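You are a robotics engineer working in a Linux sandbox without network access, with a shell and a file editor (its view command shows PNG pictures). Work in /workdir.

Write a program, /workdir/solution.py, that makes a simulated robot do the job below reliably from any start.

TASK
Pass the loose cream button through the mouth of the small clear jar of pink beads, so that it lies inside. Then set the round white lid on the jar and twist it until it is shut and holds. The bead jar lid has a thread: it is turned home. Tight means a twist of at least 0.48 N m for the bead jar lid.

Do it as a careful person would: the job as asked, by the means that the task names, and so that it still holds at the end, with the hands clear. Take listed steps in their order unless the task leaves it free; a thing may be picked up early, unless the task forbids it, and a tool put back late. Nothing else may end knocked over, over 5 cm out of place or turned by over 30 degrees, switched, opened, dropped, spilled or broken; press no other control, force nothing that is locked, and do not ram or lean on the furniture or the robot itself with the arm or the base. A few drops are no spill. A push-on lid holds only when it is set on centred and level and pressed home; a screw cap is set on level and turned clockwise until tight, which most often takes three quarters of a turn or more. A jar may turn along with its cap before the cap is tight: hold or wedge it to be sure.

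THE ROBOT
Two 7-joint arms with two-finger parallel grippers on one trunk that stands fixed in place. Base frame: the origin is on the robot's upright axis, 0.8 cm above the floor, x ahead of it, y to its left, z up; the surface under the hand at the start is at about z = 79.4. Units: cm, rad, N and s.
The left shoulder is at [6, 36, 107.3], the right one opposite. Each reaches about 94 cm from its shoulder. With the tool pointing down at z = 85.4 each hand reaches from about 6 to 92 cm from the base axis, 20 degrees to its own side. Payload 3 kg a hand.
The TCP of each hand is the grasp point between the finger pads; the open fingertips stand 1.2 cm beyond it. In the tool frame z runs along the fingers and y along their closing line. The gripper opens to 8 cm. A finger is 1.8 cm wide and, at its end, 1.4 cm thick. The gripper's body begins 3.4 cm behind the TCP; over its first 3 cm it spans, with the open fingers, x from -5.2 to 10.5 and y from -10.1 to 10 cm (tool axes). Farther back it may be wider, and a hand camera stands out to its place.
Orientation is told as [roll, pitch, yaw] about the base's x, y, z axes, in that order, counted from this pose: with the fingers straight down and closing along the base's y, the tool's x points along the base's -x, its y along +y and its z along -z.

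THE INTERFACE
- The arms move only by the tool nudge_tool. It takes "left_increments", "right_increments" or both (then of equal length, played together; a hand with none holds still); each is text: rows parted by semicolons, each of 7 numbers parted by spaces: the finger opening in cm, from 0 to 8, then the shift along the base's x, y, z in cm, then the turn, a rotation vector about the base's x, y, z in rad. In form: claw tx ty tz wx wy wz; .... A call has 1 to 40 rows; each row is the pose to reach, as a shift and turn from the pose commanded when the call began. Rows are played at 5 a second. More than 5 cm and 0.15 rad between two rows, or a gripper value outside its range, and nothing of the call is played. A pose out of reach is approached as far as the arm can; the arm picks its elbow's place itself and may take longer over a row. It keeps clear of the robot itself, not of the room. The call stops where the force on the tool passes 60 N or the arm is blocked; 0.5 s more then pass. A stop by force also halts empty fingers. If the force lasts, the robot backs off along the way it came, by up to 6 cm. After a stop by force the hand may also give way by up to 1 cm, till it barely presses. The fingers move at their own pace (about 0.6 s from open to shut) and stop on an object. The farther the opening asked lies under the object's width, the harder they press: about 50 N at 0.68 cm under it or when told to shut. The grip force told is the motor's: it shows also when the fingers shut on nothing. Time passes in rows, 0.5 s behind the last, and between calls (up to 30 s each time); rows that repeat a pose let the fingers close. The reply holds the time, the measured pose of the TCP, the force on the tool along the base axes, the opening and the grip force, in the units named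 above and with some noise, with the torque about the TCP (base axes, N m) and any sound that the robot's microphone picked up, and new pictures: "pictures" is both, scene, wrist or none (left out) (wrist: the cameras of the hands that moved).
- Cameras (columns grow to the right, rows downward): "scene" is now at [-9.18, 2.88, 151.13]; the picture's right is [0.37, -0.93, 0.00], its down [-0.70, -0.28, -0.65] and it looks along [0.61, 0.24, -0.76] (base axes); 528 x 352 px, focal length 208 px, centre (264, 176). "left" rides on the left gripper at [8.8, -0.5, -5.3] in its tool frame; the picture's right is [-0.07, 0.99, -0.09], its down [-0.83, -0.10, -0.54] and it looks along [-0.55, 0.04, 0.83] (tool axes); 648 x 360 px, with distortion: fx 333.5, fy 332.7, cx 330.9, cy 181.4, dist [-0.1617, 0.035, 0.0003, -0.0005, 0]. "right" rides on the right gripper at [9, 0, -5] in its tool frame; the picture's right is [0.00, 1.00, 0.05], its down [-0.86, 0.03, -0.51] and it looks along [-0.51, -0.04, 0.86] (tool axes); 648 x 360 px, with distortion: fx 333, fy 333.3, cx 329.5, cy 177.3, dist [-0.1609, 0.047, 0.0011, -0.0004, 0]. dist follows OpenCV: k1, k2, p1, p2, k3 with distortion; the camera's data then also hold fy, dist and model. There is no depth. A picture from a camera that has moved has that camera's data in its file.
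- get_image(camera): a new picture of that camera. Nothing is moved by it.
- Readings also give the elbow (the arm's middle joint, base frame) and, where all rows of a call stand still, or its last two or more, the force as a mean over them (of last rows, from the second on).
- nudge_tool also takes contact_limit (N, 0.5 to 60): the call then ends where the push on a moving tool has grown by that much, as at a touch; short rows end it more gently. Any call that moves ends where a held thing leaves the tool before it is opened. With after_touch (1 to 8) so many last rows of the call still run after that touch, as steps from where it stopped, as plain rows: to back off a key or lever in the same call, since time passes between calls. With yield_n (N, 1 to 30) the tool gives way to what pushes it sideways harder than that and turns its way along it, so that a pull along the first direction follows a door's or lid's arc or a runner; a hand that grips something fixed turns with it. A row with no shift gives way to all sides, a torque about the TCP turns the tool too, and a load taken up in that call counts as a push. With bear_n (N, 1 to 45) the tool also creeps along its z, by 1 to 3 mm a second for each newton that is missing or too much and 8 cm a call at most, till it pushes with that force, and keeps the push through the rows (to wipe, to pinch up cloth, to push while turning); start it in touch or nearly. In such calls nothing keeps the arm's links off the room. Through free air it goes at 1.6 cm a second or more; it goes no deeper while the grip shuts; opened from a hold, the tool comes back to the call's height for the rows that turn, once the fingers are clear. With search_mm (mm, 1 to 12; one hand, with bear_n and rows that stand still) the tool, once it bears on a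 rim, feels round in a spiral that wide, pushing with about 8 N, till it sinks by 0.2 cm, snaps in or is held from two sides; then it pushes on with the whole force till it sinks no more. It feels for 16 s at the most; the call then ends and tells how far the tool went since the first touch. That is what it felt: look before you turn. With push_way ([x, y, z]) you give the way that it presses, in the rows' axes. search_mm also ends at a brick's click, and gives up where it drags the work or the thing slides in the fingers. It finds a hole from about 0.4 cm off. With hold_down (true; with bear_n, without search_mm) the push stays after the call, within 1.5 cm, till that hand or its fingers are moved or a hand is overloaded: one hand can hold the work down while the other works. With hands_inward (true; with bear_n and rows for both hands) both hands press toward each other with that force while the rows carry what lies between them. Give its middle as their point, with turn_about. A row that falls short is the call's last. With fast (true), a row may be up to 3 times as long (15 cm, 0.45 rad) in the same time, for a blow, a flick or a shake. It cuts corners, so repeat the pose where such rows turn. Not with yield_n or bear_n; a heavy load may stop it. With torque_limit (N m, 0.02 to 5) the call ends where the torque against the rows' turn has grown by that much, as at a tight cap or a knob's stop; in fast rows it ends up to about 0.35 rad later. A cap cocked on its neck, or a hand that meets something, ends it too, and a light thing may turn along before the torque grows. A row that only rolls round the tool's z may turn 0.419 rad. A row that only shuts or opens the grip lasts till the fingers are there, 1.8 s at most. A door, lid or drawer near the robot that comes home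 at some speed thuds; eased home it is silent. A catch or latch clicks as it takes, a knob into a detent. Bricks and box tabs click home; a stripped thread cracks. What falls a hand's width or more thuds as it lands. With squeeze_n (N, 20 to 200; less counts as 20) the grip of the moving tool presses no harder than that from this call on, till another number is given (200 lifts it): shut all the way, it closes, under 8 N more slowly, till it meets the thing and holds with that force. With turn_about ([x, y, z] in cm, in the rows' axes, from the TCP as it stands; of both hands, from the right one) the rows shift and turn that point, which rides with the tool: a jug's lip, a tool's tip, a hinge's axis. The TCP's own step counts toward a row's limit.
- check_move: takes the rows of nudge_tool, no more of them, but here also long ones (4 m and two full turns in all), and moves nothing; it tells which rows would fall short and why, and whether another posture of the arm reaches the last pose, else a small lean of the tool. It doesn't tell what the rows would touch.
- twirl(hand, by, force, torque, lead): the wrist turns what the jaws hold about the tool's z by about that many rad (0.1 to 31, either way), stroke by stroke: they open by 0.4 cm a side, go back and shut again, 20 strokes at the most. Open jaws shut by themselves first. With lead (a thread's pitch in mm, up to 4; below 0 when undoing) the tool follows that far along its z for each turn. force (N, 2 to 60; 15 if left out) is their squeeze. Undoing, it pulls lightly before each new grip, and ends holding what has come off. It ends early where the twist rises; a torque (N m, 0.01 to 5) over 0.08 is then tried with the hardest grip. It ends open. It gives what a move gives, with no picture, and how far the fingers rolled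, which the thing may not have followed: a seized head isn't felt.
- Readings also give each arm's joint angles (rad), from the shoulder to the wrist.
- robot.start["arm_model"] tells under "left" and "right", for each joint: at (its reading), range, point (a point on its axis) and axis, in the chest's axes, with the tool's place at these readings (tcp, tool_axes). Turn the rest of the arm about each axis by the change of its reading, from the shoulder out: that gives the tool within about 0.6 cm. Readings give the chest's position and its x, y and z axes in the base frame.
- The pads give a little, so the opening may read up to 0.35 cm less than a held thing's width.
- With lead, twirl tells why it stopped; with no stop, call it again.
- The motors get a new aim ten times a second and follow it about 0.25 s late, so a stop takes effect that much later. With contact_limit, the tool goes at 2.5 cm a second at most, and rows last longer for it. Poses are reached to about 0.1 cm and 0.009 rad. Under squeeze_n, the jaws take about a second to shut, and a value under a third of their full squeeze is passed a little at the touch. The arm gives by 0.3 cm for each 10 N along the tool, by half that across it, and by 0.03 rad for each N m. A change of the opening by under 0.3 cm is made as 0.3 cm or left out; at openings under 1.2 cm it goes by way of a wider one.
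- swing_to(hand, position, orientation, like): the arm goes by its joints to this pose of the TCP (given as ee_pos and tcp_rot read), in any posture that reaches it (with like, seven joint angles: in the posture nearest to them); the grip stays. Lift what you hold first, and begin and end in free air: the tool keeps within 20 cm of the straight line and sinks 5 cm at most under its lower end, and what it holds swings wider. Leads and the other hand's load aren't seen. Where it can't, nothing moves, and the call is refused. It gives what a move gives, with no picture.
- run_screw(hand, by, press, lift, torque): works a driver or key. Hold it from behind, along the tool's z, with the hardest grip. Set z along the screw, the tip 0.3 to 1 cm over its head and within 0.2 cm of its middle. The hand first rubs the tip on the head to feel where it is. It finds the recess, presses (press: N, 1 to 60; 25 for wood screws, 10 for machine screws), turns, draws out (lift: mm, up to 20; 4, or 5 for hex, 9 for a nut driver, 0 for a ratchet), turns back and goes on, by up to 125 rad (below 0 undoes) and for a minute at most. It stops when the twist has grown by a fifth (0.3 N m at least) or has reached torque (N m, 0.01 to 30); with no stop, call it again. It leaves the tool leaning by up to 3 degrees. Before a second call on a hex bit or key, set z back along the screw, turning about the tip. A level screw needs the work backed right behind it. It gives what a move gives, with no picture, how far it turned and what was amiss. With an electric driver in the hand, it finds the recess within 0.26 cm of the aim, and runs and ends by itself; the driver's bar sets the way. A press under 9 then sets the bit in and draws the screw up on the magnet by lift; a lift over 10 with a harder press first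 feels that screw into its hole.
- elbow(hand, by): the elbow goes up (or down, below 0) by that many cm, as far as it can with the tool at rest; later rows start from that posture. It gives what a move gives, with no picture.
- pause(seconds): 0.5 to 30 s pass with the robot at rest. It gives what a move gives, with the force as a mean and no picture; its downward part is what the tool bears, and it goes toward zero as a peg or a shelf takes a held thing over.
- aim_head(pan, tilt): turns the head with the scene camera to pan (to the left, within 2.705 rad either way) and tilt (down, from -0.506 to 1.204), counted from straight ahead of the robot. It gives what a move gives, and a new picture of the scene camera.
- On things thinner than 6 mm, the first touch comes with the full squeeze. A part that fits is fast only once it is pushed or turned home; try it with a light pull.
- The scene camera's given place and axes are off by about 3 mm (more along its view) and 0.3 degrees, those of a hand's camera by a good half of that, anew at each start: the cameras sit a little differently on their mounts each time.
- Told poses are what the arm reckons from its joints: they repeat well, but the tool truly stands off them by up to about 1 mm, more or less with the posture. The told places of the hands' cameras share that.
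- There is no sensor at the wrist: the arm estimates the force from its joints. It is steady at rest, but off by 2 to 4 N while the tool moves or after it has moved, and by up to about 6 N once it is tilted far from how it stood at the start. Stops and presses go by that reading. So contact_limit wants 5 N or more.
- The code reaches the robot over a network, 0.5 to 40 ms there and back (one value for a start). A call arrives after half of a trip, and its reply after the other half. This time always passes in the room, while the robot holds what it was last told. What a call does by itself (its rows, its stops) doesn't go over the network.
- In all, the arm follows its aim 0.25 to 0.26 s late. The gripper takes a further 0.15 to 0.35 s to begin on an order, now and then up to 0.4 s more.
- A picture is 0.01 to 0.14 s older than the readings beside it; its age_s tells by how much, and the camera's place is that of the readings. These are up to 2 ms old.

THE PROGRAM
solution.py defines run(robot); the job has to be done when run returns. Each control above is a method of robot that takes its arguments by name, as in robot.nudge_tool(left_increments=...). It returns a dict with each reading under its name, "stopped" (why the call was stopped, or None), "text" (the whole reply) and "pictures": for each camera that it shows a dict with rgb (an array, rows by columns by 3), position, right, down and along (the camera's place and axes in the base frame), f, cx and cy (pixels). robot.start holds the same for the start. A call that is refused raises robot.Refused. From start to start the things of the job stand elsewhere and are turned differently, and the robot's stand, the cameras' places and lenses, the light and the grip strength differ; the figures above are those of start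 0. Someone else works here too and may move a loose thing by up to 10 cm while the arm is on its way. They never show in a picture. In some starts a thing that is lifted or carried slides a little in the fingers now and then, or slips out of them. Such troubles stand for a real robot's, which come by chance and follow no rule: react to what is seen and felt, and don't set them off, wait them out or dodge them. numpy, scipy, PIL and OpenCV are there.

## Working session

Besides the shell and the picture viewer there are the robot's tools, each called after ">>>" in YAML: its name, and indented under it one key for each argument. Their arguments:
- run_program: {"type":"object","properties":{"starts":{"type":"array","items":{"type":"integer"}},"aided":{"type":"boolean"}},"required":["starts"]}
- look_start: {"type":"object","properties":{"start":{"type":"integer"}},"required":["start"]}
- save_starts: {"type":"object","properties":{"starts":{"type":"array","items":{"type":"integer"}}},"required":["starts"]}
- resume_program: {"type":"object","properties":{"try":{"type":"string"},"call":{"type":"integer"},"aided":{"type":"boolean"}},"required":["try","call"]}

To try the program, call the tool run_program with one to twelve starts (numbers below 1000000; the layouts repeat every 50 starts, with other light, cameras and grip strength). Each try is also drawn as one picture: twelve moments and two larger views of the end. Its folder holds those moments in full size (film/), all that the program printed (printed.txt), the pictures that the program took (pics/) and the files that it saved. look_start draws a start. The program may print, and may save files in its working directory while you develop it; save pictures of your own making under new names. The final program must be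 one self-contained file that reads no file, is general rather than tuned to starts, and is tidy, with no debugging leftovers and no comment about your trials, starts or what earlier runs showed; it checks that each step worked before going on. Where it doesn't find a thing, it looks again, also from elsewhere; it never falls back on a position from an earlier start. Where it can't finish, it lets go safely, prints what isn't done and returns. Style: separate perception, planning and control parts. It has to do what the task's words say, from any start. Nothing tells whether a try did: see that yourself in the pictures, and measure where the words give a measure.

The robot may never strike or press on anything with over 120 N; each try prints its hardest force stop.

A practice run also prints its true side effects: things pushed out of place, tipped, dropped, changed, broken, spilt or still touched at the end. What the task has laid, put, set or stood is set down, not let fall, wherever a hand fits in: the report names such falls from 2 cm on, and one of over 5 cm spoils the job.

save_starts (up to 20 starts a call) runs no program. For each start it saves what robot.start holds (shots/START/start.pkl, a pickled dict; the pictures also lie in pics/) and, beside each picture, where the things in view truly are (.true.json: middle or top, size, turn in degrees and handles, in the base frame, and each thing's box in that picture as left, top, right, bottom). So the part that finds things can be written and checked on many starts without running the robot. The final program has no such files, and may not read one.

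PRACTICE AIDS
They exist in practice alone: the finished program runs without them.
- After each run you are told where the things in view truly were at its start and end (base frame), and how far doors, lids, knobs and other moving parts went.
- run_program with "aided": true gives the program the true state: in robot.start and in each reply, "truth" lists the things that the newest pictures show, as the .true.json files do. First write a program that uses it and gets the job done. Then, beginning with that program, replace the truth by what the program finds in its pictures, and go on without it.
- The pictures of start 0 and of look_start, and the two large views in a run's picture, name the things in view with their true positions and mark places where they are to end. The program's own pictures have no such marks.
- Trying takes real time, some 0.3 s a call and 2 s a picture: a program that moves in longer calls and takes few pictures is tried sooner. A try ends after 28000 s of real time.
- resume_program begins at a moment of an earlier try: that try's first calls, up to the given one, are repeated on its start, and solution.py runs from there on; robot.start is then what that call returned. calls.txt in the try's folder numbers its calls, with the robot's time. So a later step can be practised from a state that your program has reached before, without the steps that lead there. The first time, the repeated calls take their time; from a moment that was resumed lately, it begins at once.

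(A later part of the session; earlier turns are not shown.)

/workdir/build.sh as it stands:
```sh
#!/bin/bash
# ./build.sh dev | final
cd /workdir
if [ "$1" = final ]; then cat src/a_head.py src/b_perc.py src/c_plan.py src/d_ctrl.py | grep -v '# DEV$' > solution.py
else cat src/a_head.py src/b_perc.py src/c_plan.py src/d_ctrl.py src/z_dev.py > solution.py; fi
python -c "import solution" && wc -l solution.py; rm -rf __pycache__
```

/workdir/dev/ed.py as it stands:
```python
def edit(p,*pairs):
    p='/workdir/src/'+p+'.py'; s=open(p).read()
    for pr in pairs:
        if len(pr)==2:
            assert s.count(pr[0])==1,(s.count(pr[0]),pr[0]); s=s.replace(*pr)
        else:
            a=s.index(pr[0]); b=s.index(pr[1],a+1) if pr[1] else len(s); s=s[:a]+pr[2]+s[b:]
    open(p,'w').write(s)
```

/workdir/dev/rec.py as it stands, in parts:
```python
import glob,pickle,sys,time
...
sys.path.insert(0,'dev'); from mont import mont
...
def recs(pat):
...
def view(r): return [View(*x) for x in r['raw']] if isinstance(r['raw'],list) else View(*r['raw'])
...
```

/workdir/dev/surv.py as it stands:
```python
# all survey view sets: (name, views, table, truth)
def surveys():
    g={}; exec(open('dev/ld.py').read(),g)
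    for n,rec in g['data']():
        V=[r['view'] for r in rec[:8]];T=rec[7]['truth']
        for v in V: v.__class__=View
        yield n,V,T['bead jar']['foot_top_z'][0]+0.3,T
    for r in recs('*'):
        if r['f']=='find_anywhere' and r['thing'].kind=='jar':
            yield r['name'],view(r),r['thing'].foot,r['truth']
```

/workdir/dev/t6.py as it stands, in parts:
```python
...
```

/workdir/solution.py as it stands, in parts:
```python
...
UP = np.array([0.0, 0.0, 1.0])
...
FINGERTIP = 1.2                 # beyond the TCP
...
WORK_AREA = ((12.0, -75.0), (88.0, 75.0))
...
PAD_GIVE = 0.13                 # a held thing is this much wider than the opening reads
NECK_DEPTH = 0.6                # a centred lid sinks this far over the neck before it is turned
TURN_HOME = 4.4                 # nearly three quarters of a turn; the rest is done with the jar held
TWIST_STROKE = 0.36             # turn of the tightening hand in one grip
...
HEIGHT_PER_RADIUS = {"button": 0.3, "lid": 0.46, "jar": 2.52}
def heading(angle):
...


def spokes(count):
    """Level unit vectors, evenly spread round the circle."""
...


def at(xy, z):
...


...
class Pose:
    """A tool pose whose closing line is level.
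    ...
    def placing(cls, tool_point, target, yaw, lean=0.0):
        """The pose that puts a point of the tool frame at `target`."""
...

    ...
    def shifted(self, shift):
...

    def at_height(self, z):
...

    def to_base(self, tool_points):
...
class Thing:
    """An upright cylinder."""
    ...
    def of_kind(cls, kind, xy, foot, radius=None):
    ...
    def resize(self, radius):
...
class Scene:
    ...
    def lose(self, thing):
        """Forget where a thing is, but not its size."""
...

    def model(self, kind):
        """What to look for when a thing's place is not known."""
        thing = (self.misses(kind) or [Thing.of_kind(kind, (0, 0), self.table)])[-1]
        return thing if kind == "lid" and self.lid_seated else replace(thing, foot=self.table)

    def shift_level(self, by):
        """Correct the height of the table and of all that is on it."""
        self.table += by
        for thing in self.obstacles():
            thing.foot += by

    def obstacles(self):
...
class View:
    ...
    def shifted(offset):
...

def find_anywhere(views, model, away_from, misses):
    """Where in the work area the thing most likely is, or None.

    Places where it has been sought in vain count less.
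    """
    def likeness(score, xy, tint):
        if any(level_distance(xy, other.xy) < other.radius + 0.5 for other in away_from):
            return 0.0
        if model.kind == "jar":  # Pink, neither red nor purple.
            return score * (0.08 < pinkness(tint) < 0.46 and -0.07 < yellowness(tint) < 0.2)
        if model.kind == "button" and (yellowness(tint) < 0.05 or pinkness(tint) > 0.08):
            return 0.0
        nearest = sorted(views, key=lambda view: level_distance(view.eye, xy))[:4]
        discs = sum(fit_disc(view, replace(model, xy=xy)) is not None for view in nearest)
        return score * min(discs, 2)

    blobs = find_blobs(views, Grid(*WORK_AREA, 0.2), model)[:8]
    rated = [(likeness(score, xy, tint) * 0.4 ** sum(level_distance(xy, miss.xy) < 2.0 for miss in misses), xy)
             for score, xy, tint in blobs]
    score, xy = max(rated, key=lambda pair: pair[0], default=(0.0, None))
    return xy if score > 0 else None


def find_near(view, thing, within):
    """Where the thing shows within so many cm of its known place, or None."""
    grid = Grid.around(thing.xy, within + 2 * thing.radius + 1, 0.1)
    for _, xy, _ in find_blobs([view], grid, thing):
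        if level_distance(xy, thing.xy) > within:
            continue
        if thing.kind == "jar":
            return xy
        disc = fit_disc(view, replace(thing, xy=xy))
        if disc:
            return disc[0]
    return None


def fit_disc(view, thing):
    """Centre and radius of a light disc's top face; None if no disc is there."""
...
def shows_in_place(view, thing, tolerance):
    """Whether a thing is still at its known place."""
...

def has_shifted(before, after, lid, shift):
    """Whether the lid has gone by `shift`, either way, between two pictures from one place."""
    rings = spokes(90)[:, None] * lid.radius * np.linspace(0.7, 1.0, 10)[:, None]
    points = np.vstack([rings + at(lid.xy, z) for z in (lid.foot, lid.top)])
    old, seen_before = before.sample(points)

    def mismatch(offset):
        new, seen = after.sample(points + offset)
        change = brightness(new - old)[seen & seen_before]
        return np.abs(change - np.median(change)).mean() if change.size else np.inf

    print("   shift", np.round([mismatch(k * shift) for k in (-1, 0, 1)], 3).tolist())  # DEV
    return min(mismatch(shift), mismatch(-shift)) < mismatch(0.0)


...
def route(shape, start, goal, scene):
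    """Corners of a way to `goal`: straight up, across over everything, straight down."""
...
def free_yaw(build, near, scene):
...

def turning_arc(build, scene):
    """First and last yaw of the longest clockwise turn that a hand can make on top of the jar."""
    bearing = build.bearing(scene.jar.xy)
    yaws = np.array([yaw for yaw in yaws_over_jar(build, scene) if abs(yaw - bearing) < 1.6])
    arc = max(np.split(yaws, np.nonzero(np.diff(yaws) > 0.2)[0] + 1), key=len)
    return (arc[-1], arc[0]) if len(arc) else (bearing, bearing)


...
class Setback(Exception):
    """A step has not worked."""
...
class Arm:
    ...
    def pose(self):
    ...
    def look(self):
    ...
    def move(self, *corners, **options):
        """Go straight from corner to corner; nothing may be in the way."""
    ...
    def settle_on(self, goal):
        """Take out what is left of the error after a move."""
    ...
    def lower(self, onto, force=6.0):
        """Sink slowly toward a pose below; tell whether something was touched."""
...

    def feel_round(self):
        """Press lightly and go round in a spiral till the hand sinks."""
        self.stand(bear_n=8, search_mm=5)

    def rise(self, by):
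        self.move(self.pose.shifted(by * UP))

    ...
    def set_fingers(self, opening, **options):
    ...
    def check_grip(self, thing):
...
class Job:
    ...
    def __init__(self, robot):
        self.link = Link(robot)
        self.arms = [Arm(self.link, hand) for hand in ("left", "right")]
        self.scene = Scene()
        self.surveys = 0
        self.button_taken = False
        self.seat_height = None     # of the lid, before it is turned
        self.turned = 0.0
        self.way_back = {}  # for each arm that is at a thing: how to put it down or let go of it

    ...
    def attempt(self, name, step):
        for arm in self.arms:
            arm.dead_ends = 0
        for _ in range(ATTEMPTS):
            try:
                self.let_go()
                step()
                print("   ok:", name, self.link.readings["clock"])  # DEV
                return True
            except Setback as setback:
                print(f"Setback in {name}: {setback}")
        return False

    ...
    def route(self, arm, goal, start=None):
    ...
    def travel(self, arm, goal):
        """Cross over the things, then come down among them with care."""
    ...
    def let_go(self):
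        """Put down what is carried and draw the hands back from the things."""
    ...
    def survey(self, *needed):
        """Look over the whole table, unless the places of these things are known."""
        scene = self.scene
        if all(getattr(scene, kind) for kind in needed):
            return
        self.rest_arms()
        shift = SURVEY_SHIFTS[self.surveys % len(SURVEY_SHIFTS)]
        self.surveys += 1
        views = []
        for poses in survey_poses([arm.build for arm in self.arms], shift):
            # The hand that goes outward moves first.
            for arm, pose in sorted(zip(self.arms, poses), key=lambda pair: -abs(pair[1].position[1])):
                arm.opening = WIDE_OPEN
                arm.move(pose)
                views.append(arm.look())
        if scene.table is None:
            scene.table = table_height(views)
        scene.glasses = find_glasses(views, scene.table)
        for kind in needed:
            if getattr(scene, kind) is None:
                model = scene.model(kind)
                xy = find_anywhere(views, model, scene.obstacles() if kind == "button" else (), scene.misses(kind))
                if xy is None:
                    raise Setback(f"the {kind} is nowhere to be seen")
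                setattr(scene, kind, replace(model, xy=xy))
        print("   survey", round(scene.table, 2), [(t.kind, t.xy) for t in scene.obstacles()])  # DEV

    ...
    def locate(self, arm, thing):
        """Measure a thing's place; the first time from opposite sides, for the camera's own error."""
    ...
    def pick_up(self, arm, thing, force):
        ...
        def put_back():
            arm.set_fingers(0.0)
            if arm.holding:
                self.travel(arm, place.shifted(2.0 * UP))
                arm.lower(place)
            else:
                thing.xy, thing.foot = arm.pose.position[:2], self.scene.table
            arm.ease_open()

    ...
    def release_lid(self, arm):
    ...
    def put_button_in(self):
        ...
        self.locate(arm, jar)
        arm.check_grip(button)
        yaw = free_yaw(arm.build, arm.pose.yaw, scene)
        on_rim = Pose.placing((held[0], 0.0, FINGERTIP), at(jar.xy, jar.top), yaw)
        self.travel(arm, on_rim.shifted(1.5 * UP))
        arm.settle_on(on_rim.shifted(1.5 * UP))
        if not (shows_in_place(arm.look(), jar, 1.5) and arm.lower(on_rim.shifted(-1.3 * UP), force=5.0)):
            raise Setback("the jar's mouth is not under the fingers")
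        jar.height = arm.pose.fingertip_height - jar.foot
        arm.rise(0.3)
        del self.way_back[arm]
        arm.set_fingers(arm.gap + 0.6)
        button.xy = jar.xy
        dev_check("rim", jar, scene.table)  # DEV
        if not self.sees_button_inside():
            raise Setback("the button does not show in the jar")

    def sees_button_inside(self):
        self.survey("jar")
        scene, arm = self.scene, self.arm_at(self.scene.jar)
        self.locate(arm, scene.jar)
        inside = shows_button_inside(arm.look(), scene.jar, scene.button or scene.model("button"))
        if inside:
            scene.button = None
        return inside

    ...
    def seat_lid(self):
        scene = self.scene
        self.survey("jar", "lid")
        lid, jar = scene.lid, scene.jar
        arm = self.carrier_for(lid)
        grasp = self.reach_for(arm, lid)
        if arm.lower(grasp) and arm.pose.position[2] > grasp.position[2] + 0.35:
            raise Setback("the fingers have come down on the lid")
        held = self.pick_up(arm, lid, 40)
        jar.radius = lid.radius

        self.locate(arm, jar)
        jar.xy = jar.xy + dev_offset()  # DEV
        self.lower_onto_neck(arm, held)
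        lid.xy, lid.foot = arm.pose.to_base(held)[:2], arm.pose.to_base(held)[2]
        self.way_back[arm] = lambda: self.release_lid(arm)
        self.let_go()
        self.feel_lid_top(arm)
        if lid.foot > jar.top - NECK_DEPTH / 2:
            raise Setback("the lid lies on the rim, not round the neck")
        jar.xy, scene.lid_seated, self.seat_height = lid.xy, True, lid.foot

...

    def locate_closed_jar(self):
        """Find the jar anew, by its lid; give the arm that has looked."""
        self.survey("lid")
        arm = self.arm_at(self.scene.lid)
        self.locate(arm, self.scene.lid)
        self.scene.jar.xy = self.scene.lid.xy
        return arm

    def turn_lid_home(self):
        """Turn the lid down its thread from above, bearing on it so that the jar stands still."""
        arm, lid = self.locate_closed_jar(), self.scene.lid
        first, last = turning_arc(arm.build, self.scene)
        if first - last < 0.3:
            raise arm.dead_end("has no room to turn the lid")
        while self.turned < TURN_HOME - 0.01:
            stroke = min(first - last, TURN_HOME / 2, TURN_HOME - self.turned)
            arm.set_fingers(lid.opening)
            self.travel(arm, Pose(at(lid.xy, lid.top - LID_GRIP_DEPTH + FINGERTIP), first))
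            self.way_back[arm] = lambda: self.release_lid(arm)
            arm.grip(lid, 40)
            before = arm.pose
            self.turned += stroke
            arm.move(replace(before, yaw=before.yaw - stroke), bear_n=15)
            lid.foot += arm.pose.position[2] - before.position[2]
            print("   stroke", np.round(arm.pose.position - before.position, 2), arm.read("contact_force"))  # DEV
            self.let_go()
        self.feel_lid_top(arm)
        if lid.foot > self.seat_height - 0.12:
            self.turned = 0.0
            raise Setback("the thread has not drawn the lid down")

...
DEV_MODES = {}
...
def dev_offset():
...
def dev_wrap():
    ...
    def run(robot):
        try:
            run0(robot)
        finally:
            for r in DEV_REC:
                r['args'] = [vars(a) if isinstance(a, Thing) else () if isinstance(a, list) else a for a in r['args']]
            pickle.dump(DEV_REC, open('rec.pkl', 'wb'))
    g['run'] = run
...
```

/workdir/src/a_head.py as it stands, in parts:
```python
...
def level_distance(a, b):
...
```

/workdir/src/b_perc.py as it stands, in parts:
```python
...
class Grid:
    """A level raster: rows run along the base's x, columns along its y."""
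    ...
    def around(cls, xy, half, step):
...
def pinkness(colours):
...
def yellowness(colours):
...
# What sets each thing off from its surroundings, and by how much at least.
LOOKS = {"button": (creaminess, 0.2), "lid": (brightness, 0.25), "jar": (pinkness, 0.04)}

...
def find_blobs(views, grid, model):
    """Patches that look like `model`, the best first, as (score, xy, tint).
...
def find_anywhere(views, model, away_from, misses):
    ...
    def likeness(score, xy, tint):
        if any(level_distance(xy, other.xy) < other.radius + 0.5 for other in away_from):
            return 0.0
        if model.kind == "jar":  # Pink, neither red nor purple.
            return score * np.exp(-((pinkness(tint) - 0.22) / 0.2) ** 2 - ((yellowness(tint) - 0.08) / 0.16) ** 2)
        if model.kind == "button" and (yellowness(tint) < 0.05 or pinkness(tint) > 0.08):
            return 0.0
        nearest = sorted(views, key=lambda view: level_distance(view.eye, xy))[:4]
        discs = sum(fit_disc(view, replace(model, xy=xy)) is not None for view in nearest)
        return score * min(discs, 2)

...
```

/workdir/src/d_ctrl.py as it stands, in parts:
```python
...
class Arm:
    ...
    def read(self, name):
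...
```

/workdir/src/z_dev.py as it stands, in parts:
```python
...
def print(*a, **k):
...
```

```bash
cd /workdir && python - <<'E'
exec(open('/workdir/dev/ed.py').read())
edit('b_perc',
('''            return score * (0.08 < pinkness(tint) < 0.46 and -0.07 < yellowness(tint) < 0.2)
''','''            return score * np.exp(-((pinkness(tint) - 0.22) / 0.2) ** 2 - ((yellowness(tint) - 0.08) / 0.16) ** 2)
'''))
E
cat > dev/t10.py <<'E'
exec(open('dev/rec.py').read())
out={}
for r in recs('02*'):
    t=r['thing']
    if t.kind!='jar' or r['f'] not in('find_near','shows_in_place'): continue
    c=np.array(r['truth'].get('bead jar',{}).get('centre',t.xy)[:2]); v=view(r)
    b=find_blobs([v],Grid.around(t.xy,13+2*t.radius+1,0.1),t)
    tr=[x for x in b if level_distance(x[1],c)<2.5]; fa=[x for x in b if level_distance(x[1],c)>=2.5 and level_distance(x[1],t.xy)<13]
    out.setdefault(r['name'].split(':')[0],[]).append(r['f'][0].upper()+('%.0f'%r['raw'][3])+(' s%.2f e%.1f'%(tr[0][0],level_distance(tr[0][1],c)) if tr else ' MISS')+(' (f%.2f)'%fa[0][0] if fa else ''))
for k,v in out.items(): print(k,' | '.join(v))
E
time python dev/t10.py
```

```text
021s2 F8 s0.46 e0.1 | F8 s0.47 e0.1 | F4 s0.48 e0.2 | F1 s0.43 e0.1 | F1 s0.42 e0.1 | F2 s0.47 e0.1 | S2 s0.29 e0.2 | F3 s0.40 e0.1 | F5 s0.42 e0.1 | S5 s0.23 e0.2
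021s3 F8 s0.56 e0.3 | F8 s0.51 e0.0 | F8 s0.55 e0.2 | F8 s0.56 e0.4 | F2 s0.57 e0.3 | F8 s0.53 e0.2 | F8 s0.52 e0.2 | F2 s0.57 e0.2 | S2 s0.29 e0.6 | F3 s0.52 e0.3 | F5 s0.50 e0.3 | S5 s0.26 e0.3
021s4 F8 s0.45 e0.2 (f0.07) | F8 s0.44 e0.5 | F2 s0.45 e0.3 (f0.06) | S2 s0.32 e0.3 | F3 s0.36 e0.3 (f0.06) | F5 s0.34 e0.3 (f0.06) | S5 s0.29 e0.3
021s6 F8 s0.55 e0.2 | F8 s0.58 e0.2 | F4 s0.58 e0.3 | F2 s0.57 e0.2 | S2 s0.39 e0.2 | F3 s0.50 e0.1 | F5 s0.49 e0.1 | S5 s0.37 e0.2
022s1 F8 s0.53 e0.4 | F8 s0.47 e0.2 | F2 s0.50 e0.2 | S2 s0.33 e0.3 | F3 s0.41 e0.2 | F5 s0.45 e0.4 | S5 s0.19 e0.4
022s13 F8 s0.55 e0.3 | F8 s0.51 e0.5 | F2 s0.52 e0.5 | S2 s0.36 e0.2 | F3 s0.44 e0.4 | F6 s0.40 e0.4 | S6 s0.35 e0.2
022s14 F8 s0.49 e0.1 | F8 s0.47 e0.2 | F2 s0.49 e0.2 | S2 s0.32 e0.2 | F3 s0.40 e0.3 | F5 s0.40 e0.2 | S5 s0.28 e0.2
022s17 F8 s0.65 e0.2 (f0.07) | F8 s0.64 e0.2 (f0.11) | F2 s0.64 e0.2 (f0.09) | S2 s0.38 e0.5 | F3 s0.60 e0.2 (f0.10) | F5 s0.60 e0.3 (f0.05) | S5 s0.34 e0.3
022s30 F8 s0.51 e0.1 | F8 s0.50 e0.1 | F4 s0.52 e0.1 | F2 s0.50 e0.1 | S2 s0.31 e0.4 | F3 s0.47 e0.1 | F6 s0.45 e0.1 | S6 s0.31 e0.1
022s53 F8 s0.55 e0.1 | F8 s0.52 e0.2 | F8 s0.56 e0.2 | F8 s0.51 e0.1 | F4 s0.55 e0.3 | F2 s0.55 e0.3 | S2 s0.20 e0.2 | F3 s0.46 e0.3 | F5 s0.50 e0.1 | S5 s0.29 e0.1
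023s103 F8 MISS (f0.13) | F8 MISS (f0.13) | F8 MISS (f0.16) | F8 MISS (f0.16) | F8 MISS (f0.14) | F8 MISS (f0.14) | F8 MISS (f0.22) | F8 MISS (f0.22) | F8 MISS (f0.37) | F8 MISS (f0.37) | F8 MISS (f0.13) | F8 MISS (f0.13) | F8 MISS (f0.11) | F8 MISS (f0.11) | F8 MISS (f0.14) | F8 MISS (f0.14) | F8 MISS (f0.22) | F8 MISS (f0.22) | F8 MISS (f0.36) | F8 MISS (f0.36) | F8 s0.47 e0.3 | F8 s0.43 e0.3 | F2 s0.45 e0.3 | F2 s0.43 e0.3 | F2 s0.46 e0.3 | S2 s0.29 e0.2 | F3 s0.32 e0.2 | F5 s0.43 e0.3 | S5 s0.25 e0.3
023s14 F8 s0.50 e0.1 | F8 s0.49 e0.2 | F4 s0.47 e0.2 | F2 s0.48 e0.2 | S2 s0.30 e0.2 | F3 s0.41 e0.3 | F5 s0.41 e0.2 | S5 s0.28 e0.2
023s19 F8 s0.56 e0.1 | F8 s0.60 e0.1 (f0.05) | F2 s0.56 e0.1 | S2 s0.34 e0.7 | F3 s0.50 e0.1 | F5 s0.49 e0.2 (f0.08) | S5 s0.36 e0.1
023s20 F8 s0.51 e0.2 | F8 s0.50 e0.1 | F4 s0.50 e0.2 | F2 s0.51 e0.2 | S2 s0.33 e0.4 | F3 s0.49 e0.2 | F5 s0.48 e0.2 | S5 s0.30 e0.3
023s25 F8 s0.55 e0.1 | F8 s0.52 e0.1 | F2 s0.52 e0.0 | S2 s0.40 e0.1 | F2 s0.45 e0.0 | F5 s0.48 e0.1 | S5 s0.25 e0.2
023s27 F8 s0.49 e0.1 | F8 s0.45 e0.1 | F2 s0.49 e0.1 | S2 s0.32 e0.7 | F3 s0.49 e0.1 | F5 s0.47 e0.1 | S5 s0.29 e0.1
023s33 F8 s0.51 e0.2 | F8 s0.50 e0.2 | F2 s0.49 e0.2 | S2 s0.25 e0.5 | F3 s0.41 e0.3 | F5 s0.37 e0.3 | S5 s0.28 e0.5
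023s7 F8 s0.54 e0.1 | F8 s0.52 e0.2 | F2 s0.52 e0.2 | S2 s0.33 e0.2 | F3 s0.48 e0.2 | F5 s0.48 e0.2 | S5 s0.24 e0.2
026s11 F8 s0.57 e0.4 | F8 s0.55 e0.0 | F2 s0.60 e0.3 | S2 s0.36 e0.5 | F3 s0.50 e0.2 | F3 s0.50 e0.2 | F3 s0.57 e0.4 | F3 s0.57 e0.4 | F2 s0.58 e0.4 | S2 s0.37 e0.2 | F3 s0.53 e0.3 | F5 s0.53 e0.4 (f0.07) | F5 s0.53 e0.3 (f0.04) | S5 s0.31 e0.1 | F5 s0.56 e0.2 | F5 s0.56 e0.2 | S5 s0.33 e0.1 | F5 s0.50 e0.1 | S5 s0.27 e0.2 | F5 s0.50 e0.1 | F5 s0.51 e0.2 | S5 s0.29 e0.2 | F5 s0.50 e0.2 | F5 s0.52 e0.2 (f0.04) | S5 s0.28 e0.1 | F5 s0.55 e0.2 | F5 s0.56 e0.2 (f0.04) | S5 s0.36 e0.1 | F5 s0.52 e0.1 | S5 s0.29 e0.1
026s12 F8 s0.68 e0.2 (f0.05) | F8 s0.70 e0.0 | F1 s0.67 e0.2 (f0.04) | F1 s0.68 e0.2 (f0.05) | F1 s0.67 e0.2 (f0.04) | F1 s0.53 e0.4 (f0.06) | F1 s0.53 e0.4 (f0.06) | F1 s0.68 e0.2 | F2 s0.67 e0.2 (f0.05) | S2 s0.37 e0.4 | F3 s0.59 e0.1 (f0.05) | F5 s0.61 e0.1 (f0.05) | S5 s0.33 e0.2
026s5 F8 s0.53 e0.2 | F8 s0.53 e0.1 | F2 s0.54 e0.2 | S2 s0.30 e0.6 | F3 s0.50 e0.3 | F5 s0.42 e0.1
026s8 F8 s0.69 e0.1 | F8 s0.66 e0.2 (f0.06) | F2 s0.70 e0.1 | S2 s0.41 e0.5 | F3 s0.61 e0.1 | F5 s0.64 e0.3 (f0.06) | S5 s0.44 e0.2
026s9 F8 s0.52 e0.1 | F8 s0.47 e0.1 | F2 s0.54 e0.1 | S2 s0.34 e0.2 | F3 s0.51 e0.1 | F5 s0.54 e0.1 | S5 s0.36 e0.1
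real	0m33.231s
user	0m32.129s
sys	0m1.722s
```

```bash
cd /workdir && sed -i 's/"jar": (pinkness, 0.04)/"jar": (pinkness, 0.06)/' src/b_perc.py; sed -n '/ok: putting/,$p' runs/026_start11/dev.txt | cut -c1-220 | head -60
```

```text
   ok: putting the button into the jar 160.2
   locate lid err [-0.08  0.03] dia 5.11 [5.1, 5.1, 1.2] z 74.93 76.15 [74.9, 76.1] [-0.34  0.28]
   grasp right 1.99 0.46 0.0
   in place lid [-0.56 -0.02]
   mouth 0.4 [ 0.14 -0.19]
   locate jar err [-0.03 -0.08] dia 5.11 [5.1, 5.0, 6.4] z 74.93 81.37 [74.9, 81.3] [-0.34  0.28]
   !! inject carry lid 2
Setback in setting the lid on the jar: injected: the held thing left the tool
   locate lid err [-0.05 -0.09] dia 5.12 [5.1, 5.1, 1.2] z 74.93 76.11 [74.9, 76.1] [-0.13 -0.07]
   grasp left 1.85 0.01 0.0
   in place lid [-0.24 -0.09]
   mouth 0.45 [ 0.07 -0.02]
   locate jar err [ 0.02 -0.07] dia 5.09 [5.1, 5.0, 6.4] z 74.93 81.37 [74.9, 81.3] [-0.13 -0.07]
   in place jar [-0.05 -0.11]
   touch [ 0.02  0.01 -0.03]
   felt round [ 0.6  -0.17 -0.04] None
   shift [0.24300000071525574, 0.03500000014901161, 0.24400000274181366]
   lid below rim 0.03
Setback in setting the lid on the jar: the lid lies on the rim, not round the neck
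   locate lid err [ 0.   -0.01] dia 5.12 [5.1, 5.1, 1.2] z 81.34 82.51 [81.3, 82.5] [-0.13 -0.07]
   grasp left 2.0 -0.56 0.0
   in place lid [-0.25  0.06]
   mouth 0.42 [ 0.23 -0.04]
   locate jar err [ 0.05 -0.01] dia 5.1 [5.1, 5.0, 6.4] z 74.93 81.37 [74.9, 81.3] [-0.13 -0.07]
   in place jar [-0.17 -0.1 ]
   touch [ 0.04 -0.07 -0.01]
   felt round [ 0.48 -0.41 -0.04] None
   shift [0.23499999940395355, 0.039000000804662704, 0.24199999868869781]
   lid below rim 0.0
Setback in setting the lid on the jar: the lid lies on the rim, not round the neck
   locate lid err [-0.03 -0.06] dia 5.11 [5.1, 5.1, 1.2] z 81.36 82.54 [81.3, 82.5] [-0.13 -0.07]
   grasp left 2.0 -0.56 0.0
   in place lid [-0.29  0.08]
   mouth 0.45 [ 0.18 -0.07]
   locate jar err [-0.03 -0.  ] dia 5.13 [5.1, 5.0, 6.4] z 74.93 81.37 [74.9, 81.3] [-0.13 -0.07]
   in place jar [-0.21  0.43]
   touch [ 0.02 -0.02 -0.01]
   felt round [-0.02 -0.57 -0.01] None
   shift [0.3160000145435333, 0.039000000804662704, 0.3009999990463257]
   lid below rim 0.21
Setback in setting the lid on the jar: the lid lies on the rim, not round the neck
   locate lid err [ 0.04 -0.04] dia 5.19 [5.1, 5.1, 1.2] z 81.16 82.34 [81.3, 82.5] [-0.13 -0.07]
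   grasp left 2.0 -0.56 0.0
   in place lid [-0.06 -0.09]
   mouth 0.39 [ 0.19 -0.09]
   locate jar err [-0.08  0.06] dia 5.11 [5.1, 5.0, 6.4] z 74.93 81.37 [74.9, 81.3] [-0.13 -0.07]
   in place jar [-0.19  0.32]
   touch [ 0.01  0.   -0.21]
   felt round [-0.08 -0.55 -0.21] None
   shift [0.31200000643730164, 0.032999999821186066, 0.2800000011920929]
   lid below rim 0.03
Setback in setting the lid on the jar: the lid lies on the rim, not round the neck
   locate lid err [-0.03  0.01] dia 5.13 [5.1, 5.1, 1.2] z 81.33 82.51 [81.3, 82.5] [-0.13 -0.07]
   grasp left 2.0 -0.56 0.0
   in place lid [-0.27  0.04]
   mouth 0.46 [ 0.14 -0.07]
   locate jar err [-0.02  0.08] dia 5.09 [5.1, 5.0, 6.4] z 74.93 81.37 [74.9, 81.3] [-0.13 -0.07]
   in place jar [-0.22  0.32]
   touch [ 0.02  0.06 -0.01]
   felt round [ 0.52 -0.2  -0.01] None
```

```bash
cd /workdir && for r in runs/02[1236]*; do [ -f $r/dev.txt ] && echo "$r $(sed -n '/ok: putting/,/ok: setting/p' $r/dev.txt | grep -E 'locate|touch|below|grasp' | head -5 | sed -E 's/ dia.*\] \[/ ce [/; s/ +/ /g' | tr '\n' '|')"; done
```

```text
runs/022_start1  locate lid err [ 0.12 -0.09] ce [0.09 0.11]| grasp right 1.99 0.36 0.0| locate jar err [ 0.07 -0.16] ce [0.09 0.11]| touch [ 0.05 0.02 -0.52]| lid below rim 0.49|
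runs/022_start13  locate lid err [-0.01 0.07] ce [-0.11 -0.27]| grasp left 1.83 -1.29 0.0| locate jar err [-0.06 -0.01] ce [-0.11 -0.27]| touch [ 0.02 -0.03 -0.59]| lid below rim 0.63|
runs/022_start14  locate lid err [ 0.1 -0. ] ce [ 0.12 -0.09]| grasp right 1.99 0.35 0.0| locate jar err [0.1 0.08] ce [ 0.12 -0.09]| touch [ 0.06 -0.01 -0.49]| lid below rim 0.45|
runs/022_start17  locate lid err [ 0.04 -0.02] ce [-0.03 0.16]| grasp right 1.92 0.17 0.0| locate jar err [0.04 0.03] ce [-0.03 0.16]| touch [ 0. -0.01 -0.6 ]| lid below rim 0.63|
runs/022_start30  locate lid err [0.02 0.01] ce [-0.01 -0.07]| grasp left 2.0 -0.75 0.0| locate jar err [ 0.01 -0. ] ce [-0.01 -0.07]| touch [ 0.1 0. -0.68]| lid below rim 0.68|
runs/022_start53  locate lid err [ 0.02 -0.03] ce [-0.06 -0.03]| grasp right 1.99 0.32 0.0| locate jar err [ 0.02 -0.04] ce [-0.06 -0.03]| touch [-0.01 0.05 -0.62]| lid below rim 0.59|
runs/023_start103  locate lid err [ 0.02 -0.04] ce [-0.1 0.18]| grasp right 1.99 0.32 0.0| locate jar err [0.04 0.04] ce [-0.1 0.18]| touch [ 0.06 0.02 -0.57]| lid below rim 0.64|
runs/023_start14  locate lid err [ 0.1 -0.01] ce [ 0.12 -0.08]| grasp right 1.99 0.35 0.0| locate jar err [0.07 0.1 ] ce [ 0.12 -0.08]| touch [ 0.02 0.03 -0.51]| lid below rim 0.45|
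runs/023_start19  locate lid err [-0.02 0.05] ce [-0.2 0.18]| grasp right 1.93 0.77 0.0| locate jar err [0.01 0.07] ce [-0.2 0.18]| touch [-0.02 -0.03 -0.59]| lid below rim 0.64|
runs/023_start20  locate lid err [0.04 0.02] ce [-0.2 0.01]| grasp right 1.99 0.48 0.0| locate jar err [ 0.01 -0.05] ce [-0.2 0.01]| touch [ 0.01 -0.03 -0.6 ]| lid below rim 0.6|
runs/023_start25  locate lid err [-0.05 0.06] ce [-0.01 0.04]| grasp right 1.99 0.53 0.0| locate jar err [ 0.01 -0.01] ce [-0.01 0.04]| touch [ 0.02 0.02 -1.04]| lid below rim 1.09|
runs/023_start27  locate lid err [-0.02 0.02] ce [ 0.06 -0.05]| grasp right 1.99 0.2 0.0| locate jar err [0.03 0.01] ce [ 0.06 -0.05]| touch [-0. 0. -0.64]| lid below rim 0.49|
runs/023_start33  locate lid err [0.06 0.09] ce [-0.03 0.15]| grasp left 2.0 -0.89 0.0| locate jar err [0.04 0.08] ce [-0.03 0.15]| touch [ 0.09 -0.07 -0.62]| lid below rim 0.64|
runs/023_start7  locate lid err [ 0.01 -0.03] ce [-0.19 0.08]| grasp right 1.99 0.38 0.0| locate jar err [-0.03 -0.05] ce [-0.19 0.08]| touch [ 0.11 -0.04 -0.57]| lid below rim 0.54|
runs/026_start11  locate lid err [-0.08 0.03] ce [-0.34 0.28]| grasp right 1.99 0.46 0.0| locate jar err [-0.03 -0.08] ce [-0.34 0.28]| locate lid err [-0.05 -0.09] ce [-0.13 -0.07]| grasp left 1.85 0.01 0.0|
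runs/026_start12  locate lid err [0.01 0.03] ce [-0.11 0.09]| grasp right 1.99 0.49 0.0| locate jar err [ 0.02 -0.05] ce [-0.11 0.09]| touch [ 0.06 0.04 -0.63]| lid below rim 0.55|
runs/026_start5  locate lid err [-0.07 0.03] ce [-0.01 0.1 ]| grasp right 1.9 0.8 0.0| locate jar err [-0.01 0.1 ] ce [-0.01 0.1 ]|
runs/026_start50 
runs/026_start8  locate lid err [-0. 0.08] ce [-0.25 0.13]| grasp right 1.99 0.48 0.0| locate jar err [ 0.08 -0.03] ce [-0.25 0.13]| touch [0.01 0.02 0.05]| lid below rim 1.3|
runs/026_start9  locate lid err [-0. 0.04] ce [-0.03 0.11]| !! inject locate lid 1| grasp right 1.99 0.44 0.0| locate lid err [-0. 0.02] ce [-0.03 0.11]| grasp right 1.99 0.55 0.0|
```

```bash
cd /workdir
python - <<'E'
import glob,re
for f in sorted(glob.glob('runs/02[236]*/dev.txt')):
    s=open(f).read()
    b=re.findall(r'lid below rim (\S+)',s); t=re.findall(r'touch \[.* (\S+) *\]',s)
    m=re.findall(r'locate jar err.*dia (\S+) \[.*\] z (\S+) (\S+) \[',s.split('ok: putting')[-1])
    if m and len(b)==2:
        d,lo,hi=map(float,m[0]); c=1.26*d-(hi-lo)
        print(f[5:-8],'dia',d,'model-meas %.2f'%c,'touch %.2f'%(-float(t[-1])+c),'seat %.2f home %.2f'%(float(b[0])+c,float(b[1])+c),'drop %.2f'%(float(b[1])-float(b[0])),'ratio touch %.3f seat %.3f'%((-float(t[-1])+c)/d*2,(float(b[0])+c)/d*2))
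E
```

```text
022_start1 dia 4.87 model-meas 0.01 touch 0.53 seat 0.50 home 0.78 drop 0.28 ratio touch 0.216 seat 0.204
022_start13 dia 5.63 model-meas 0.06 touch 0.65 seat 0.69 home 1.00 drop 0.31 ratio touch 0.232 seat 0.246
022_start17 dia 5.52 model-meas 0.05 touch 0.65 seat 0.68 home 0.92 drop 0.24 ratio touch 0.234 seat 0.245
022_start30 dia 5.63 model-meas -0.06 touch 0.62 seat 0.62 home 0.90 drop 0.28 ratio touch 0.222 seat 0.222
022_start53 dia 5.54 model-meas 0.07 touch 0.69 seat 0.66 home 0.92 drop 0.26 ratio touch 0.249 seat 0.238
023_start103 dia 5.53 model-meas 0.06 touch 0.63 seat 0.70 home 0.98 drop 0.28 ratio touch 0.227 seat 0.252
023_start14 dia 5.03 model-meas 0.04 touch 0.55 seat 0.49 home 0.84 drop 0.35 ratio touch 0.218 seat 0.194
023_start19 dia 5.39 model-meas 0.02 touch 0.61 seat 0.66 home 0.90 drop 0.24 ratio touch 0.227 seat 0.245
023_start20 dia 4.84 model-meas -0.01 touch 0.59 seat 0.59 home 0.82 drop 0.23 ratio touch 0.243 seat 0.243
023_start25 dia 4.93 model-meas -0.47 touch 0.57 seat 0.62 home 0.87 drop 0.25 ratio touch 0.232 seat 0.252
023_start27 dia 5.58 model-meas 0.07 touch 0.71 seat 0.56 home 1.00 drop 0.44 ratio touch 0.255 seat 0.201
023_start33 dia 5.64 model-meas 0.02 touch 0.64 seat 0.66 home 0.97 drop 0.31 ratio touch 0.226 seat 0.233
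023_start7 dia 5.07 model-meas 0.02 touch 0.59 seat 0.56 home 0.86 drop 0.30 ratio touch 0.232 seat 0.220
026_start12 dia 5.07 model-meas -0.00 touch 0.63 seat 0.55 home 0.79 drop 0.24 ratio touch 0.248 seat 0.216
026_start9 dia 4.88 model-meas 0.03 touch 0.59 seat 0.59 home 0.86 drop 0.27 ratio touch 0.241 seat 0.241
```

```bash
cd /workdir && python - <<'E'
exec(open('/workdir/dev/ed.py').read())
edit('a_head',
('''NECK_DEPTH = 0.6                # a centred lid sinks this far over the neck before it is turned
''','''NECK_DEPTH = 0.23               # of its radius: a centred lid sinks this far over the neck unturned
SEATED_DEPTH = 0.165            # of its radius: a lid that is cocked on the rim lies less deep
'''),
('''    def model(self, kind):''','''    def shift_level''','''    def models(self, kind):
        """What to look for when a thing's place is not known; a lost lid may lie on the jar."""
        misses = self.misses(kind)
        on_table = replace(misses[-1], foot=self.table) if misses else Thing.of_kind(kind, (0, 0), self.table)
        if kind != "lid" or not misses:
            return [on_table]
        if self.lid_seated:
            return [misses[-1]]
        rim = self.table + HEIGHT_PER_RADIUS["jar"] * on_table.radius
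        return [on_table, replace(on_table, foot=rim - NECK_DEPTH * on_table.radius / 2)]

'''))
edit('b_perc',
('def find_anywhere(','def find_near(','''def likeness(views, thing, tint):
    """How well a patch of this tint passes for the thing, apart from its contrast."""
    if thing.kind == "jar":  # Pink, neither red nor purple.
        return np.exp(-((pinkness(tint) - 0.22) / 0.2) ** 2 - ((yellowness(tint) - 0.08) / 0.16) ** 2)
    if thing.kind == "button" and (yellowness(tint) < 0.05 or pinkness(tint) > 0.08):
        return 0.0
    nearest = sorted(views, key=lambda view: level_distance(view.eye, thing.xy))[:4]
    return min(sum(fit_disc(view, thing) is not None for view in nearest), 2)


def find_anywhere(views, models, away_from, misses):
    """The thing at its likeliest place in the work area, or None.

    Places where it has been sought in vain count less.
    """
    best, found = 0.0, None
    for model in models:
        for score, xy, tint in find_blobs(views, Grid(*WORK_AREA, 0.2), model)[:8]:
            if all(level_distance(xy, other.xy) > other.radius + 0.5 for other in away_from):
                thing = replace(model, xy=xy)
                doubt = 0.4 ** sum(level_distance(xy, miss.xy) < 2.0 for miss in misses)
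                rating = score * doubt * likeness(views, thing, tint)
                if rating > best:
                    best, found = rating, thing
    return found if best > 0.01 else None


'''),
('def has_shifted(','    old, seen_before','''def has_shifted(before, after, thing, shift):
    """Whether the lid or the jar has gone by `shift`, either way, between two pictures."""
    ways, levels = spokes(90), (0.0, 1.0)
    if thing.kind == "jar":  # The lid hides all but the near beads.
        ways, levels = ways[ways[:, :2] @ (before.eye[:2] - thing.xy) > 0], (0.1, 0.3)
    rings = ways[:, None] * thing.radius * np.linspace(0.7, 1.0, 10)[:, None]
    points = np.vstack([rings + at(thing.xy, thing.foot + level * thing.height) for level in levels])
'''),
('np.round([mismatch(k * shift) for k in (-1, 0, 1)], 3).tolist()','thing.kind, ["%.3f" % mismatch(k * shift) for k in (-1, 0, 1)], shift'))
edit('c_plan',
('def turning_arc(','''def seating_offsets(pitch=0.11, radius=0.3):
    """Level shifts at which to try the lid on the neck, the smallest first."""
    lattice = [pitch * (a * heading(0.0) + b * heading(np.pi / 3)) for a, b in product(range(-4, 5), repeat=2)]
    return sorted((offset for offset in lattice if np.linalg.norm(offset) < radius), key=np.linalg.norm)


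def turning_arc('''))
edit('d_ctrl',
('    def feel_round(self):','    def rise(',''),
('''                model = scene.model(kind)
''','''        print("   survey"''','''                away_from = scene.obstacles() if kind == "button" else ()
                thing = find_anywhere(views, scene.models(kind), away_from, scene.misses(kind))
                if thing is None:
                    raise Setback(f"the {kind} is nowhere to be seen")
                setattr(scene, kind, thing)
'''),
('''                self.travel(arm, place.shifted(2.0 * UP))
                arm.lower(place)
''','''                if level_distance(arm.pose.position, place.position) > 0.5:
                    arm.move(*self.route(arm, place)[:-1])
                arm.lower(place, force=10.0)
'''),
('''        jar.height = arm.pose.fingertip_height - jar.foot
''',''),
('scene.button or scene.model("button")','scene.button or scene.models("button")[0]'),
('''        jar.radius = lid.radius
''','''    def locate_closed_jar''','''        jar.resize(lid.radius)

        caught = lid.foot > jar.foot + jar.height / 2 and self.lid_has_caught(arm)
        if not caught:
            self.locate(arm, jar)
            jar.xy = jar.xy + dev_offset()  # DEV
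            self.lower_onto_neck(arm, held)
        lid.xy, lid.foot = arm.pose.to_base(held)[:2], jar.top - NECK_DEPTH * lid.radius
        self.way_back[arm] = lambda: self.release_lid(arm)
        self.let_go()
        self.feel_lid_top(arm)
        if not caught and jar.top - lid.foot < SEATED_DEPTH * lid.radius:
            raise Setback("the lid lies on the rim, not round the neck")
        jar.xy, scene.lid_seated = lid.xy, True
        self.seat_height, self.turned = lid.foot, 0.0

    def lower_onto_neck(self, arm, held):
        """Set the lid on the jar's rim at one spot after another, till it sinks over the neck."""
        jar, lid = self.scene.jar, self.scene.lid
        on_rim = Pose.placing(held, at(jar.xy, jar.top), free_yaw(arm.build, arm.pose.yaw, self.scene))
        self.travel(arm, on_rim.shifted(1.2 * UP))
        for offset in seating_offsets():
            arm.check_grip(lid)
            if not shows_in_place(arm.look(), jar, 1.5):
                raise Setback("the jar is no longer under the lid")
            arm.settle_on(on_rim.shifted(offset).at_height(arm.pose.position[2]))
            if not arm.lower(on_rim.shifted(offset - 2 * NECK_DEPTH * lid.radius * UP)):
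                raise Setback("the lid does not meet the jar")
            print("   touch", offset[:2], np.round(arm.pose.position - on_rim.position, 2), arm.read("contact_force"))  # DEV
            if on_rim.position[2] - arm.pose.position[2] > SEATED_DEPTH * lid.radius or self.lid_has_caught(arm):
                return
        raise Setback("the lid does not go over the jar's neck")

    def lid_has_caught(self, arm):
        """Lift the lid a little; if the jar comes along, set it down again."""
        before, start = arm.look(), arm.pose
        arm.rise(0.8)
        caught = has_shifted(before, arm.look(), self.scene.jar, arm.pose.position - start.position)
        if caught:
            arm.lower(start.shifted(-0.3 * UP))
        return caught

    def feel_lid_top(self, arm):
        """Measure the lid's height by a light press of the fingertips on its middle."""
        scene, lid = self.scene, self.scene.lid
        above = Pose(at(lid.xy, lid.top + FINGERTIP + 1.2), arm.pose.yaw)
        arm.move(arm.pose.at_height(above.position[2]), above)
        arm.set_fingers(0.5)
        if not arm.lower(above.at_height(scene.jar.top - 0.4 + FINGERTIP)):
            scene.lose(lid)
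            scene.lid_seated = False
            raise Setback("the lid is not on the jar")
        lid.foot = arm.pose.fingertip_height - lid.height
        print("   lid below rim", round(scene.jar.top - lid.foot, 2), round((scene.jar.top - lid.foot) / lid.radius, 3))  # DEV
        arm.rise(1.0)

'''),
('''        arm, lid = self.locate_closed_jar(), self.scene.lid
''','''        if not self.scene.lid_seated:
            self.seat_lid()
        arm, lid = self.locate_closed_jar(), self.scene.lid
'''),
('''            self.turned = 0.0
            raise Setback("the thread''','''            self.scene.lid_seated = False
            raise Setback("the thread'''),
('''        self.seat_height, self.turned = lid.foot, 0.0
''','''        self.seat_height, self.turned = max(lid.foot, jar.top - NECK_DEPTH * lid.radius), 0.0
'''),
('''            except Setback as setback:
''','''            except Exception as setback:  # Whatever has gone wrong, the hands are to let go first.
                if not isinstance(setback, Setback): import traceback; print("BUG", traceback.format_exc())  # DEV
'''))
edit('z_dev',
('''r['args'] = [vars(a) if isinstance(a, Thing) else () if isinstance(a, list) else a for a in r['args']]
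''','''r['args'] = [vars(a) if isinstance(a, Thing) else (vars(a[0]) if i == 0 else ()) if isinstance(a, list) else a for i, a in enumerate(r['args'])]
                r['result'] = r['result'].xy if isinstance(r['result'], Thing) else r['result']
'''))
E
./build.sh dev && cat >> solution.py <<'E'
DEV_MODES.update({(46.7,-10.3):{('carry lid',4):1}, (42.3,-5.1):{('offset',1):(0.16,0.12)}, (52.9,6.4):{('carry lid',2):1}})
E
grep -n "inject" runs/026_start5/dev.txt runs/026_start8/dev.txt; sed -n '/ok: putting/,$p' runs/026_start5/dev.txt | head -12 | cut -c1-200
```

```text
1446 solution.py
runs/026_start5/dev.txt:22:   !! inject carry lid 3
runs/026_start5/dev.txt:23:Setback in setting the lid on the jar: injected: the held thing left the tool
runs/026_start8/dev.txt:22:   !! inject offset 1
   ok: putting the button into the jar 100.2
   locate lid err [-0.07  0.03] dia 5.49 [5.5, 5.5, 1.3] z 81.43 82.65 [81.3, 82.6] [-0.01  0.1 ]
   grasp right 1.9 0.8 0.0
   in place lid [-0.17 -0.06]
   mouth 0.53 [0.12 0.01]
   locate jar err [-0.01  0.1 ] dia 5.54 [5.5, 5.5, 7.0] z 81.43 88.37 [81.3, 88.3] [-0.01  0.1 ]
   !! inject carry lid 3
Setback in setting the lid on the jar: injected: the held thing left the tool
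   check: right hand would fall short: row 7, 8 (row 7: joint 2, 7 at its end (1 is at the shoulder); short by 0.3 cm and 0.489 rad; another posture of the arm reaches th
Setback in setting the lid on the jar: the lid is no longer where it was
Setback in setting the lid on the jar: the lid is nowhere to be seen
Setback in setting the lid on the jar: the lid is nowhere to be seen
```

```bash
cd /workdir && sed -i "s/('carry lid',4)/('carry lid',3)/" solution.py && tail -1 solution.py
```

```text
DEV_MODES.update({(46.7,-10.3):{('carry lid',3):1}, (42.3,-5.1):{('offset',1):(0.16,0.12)}, (52.9,6.4):{('carry lid',2):1}})
```

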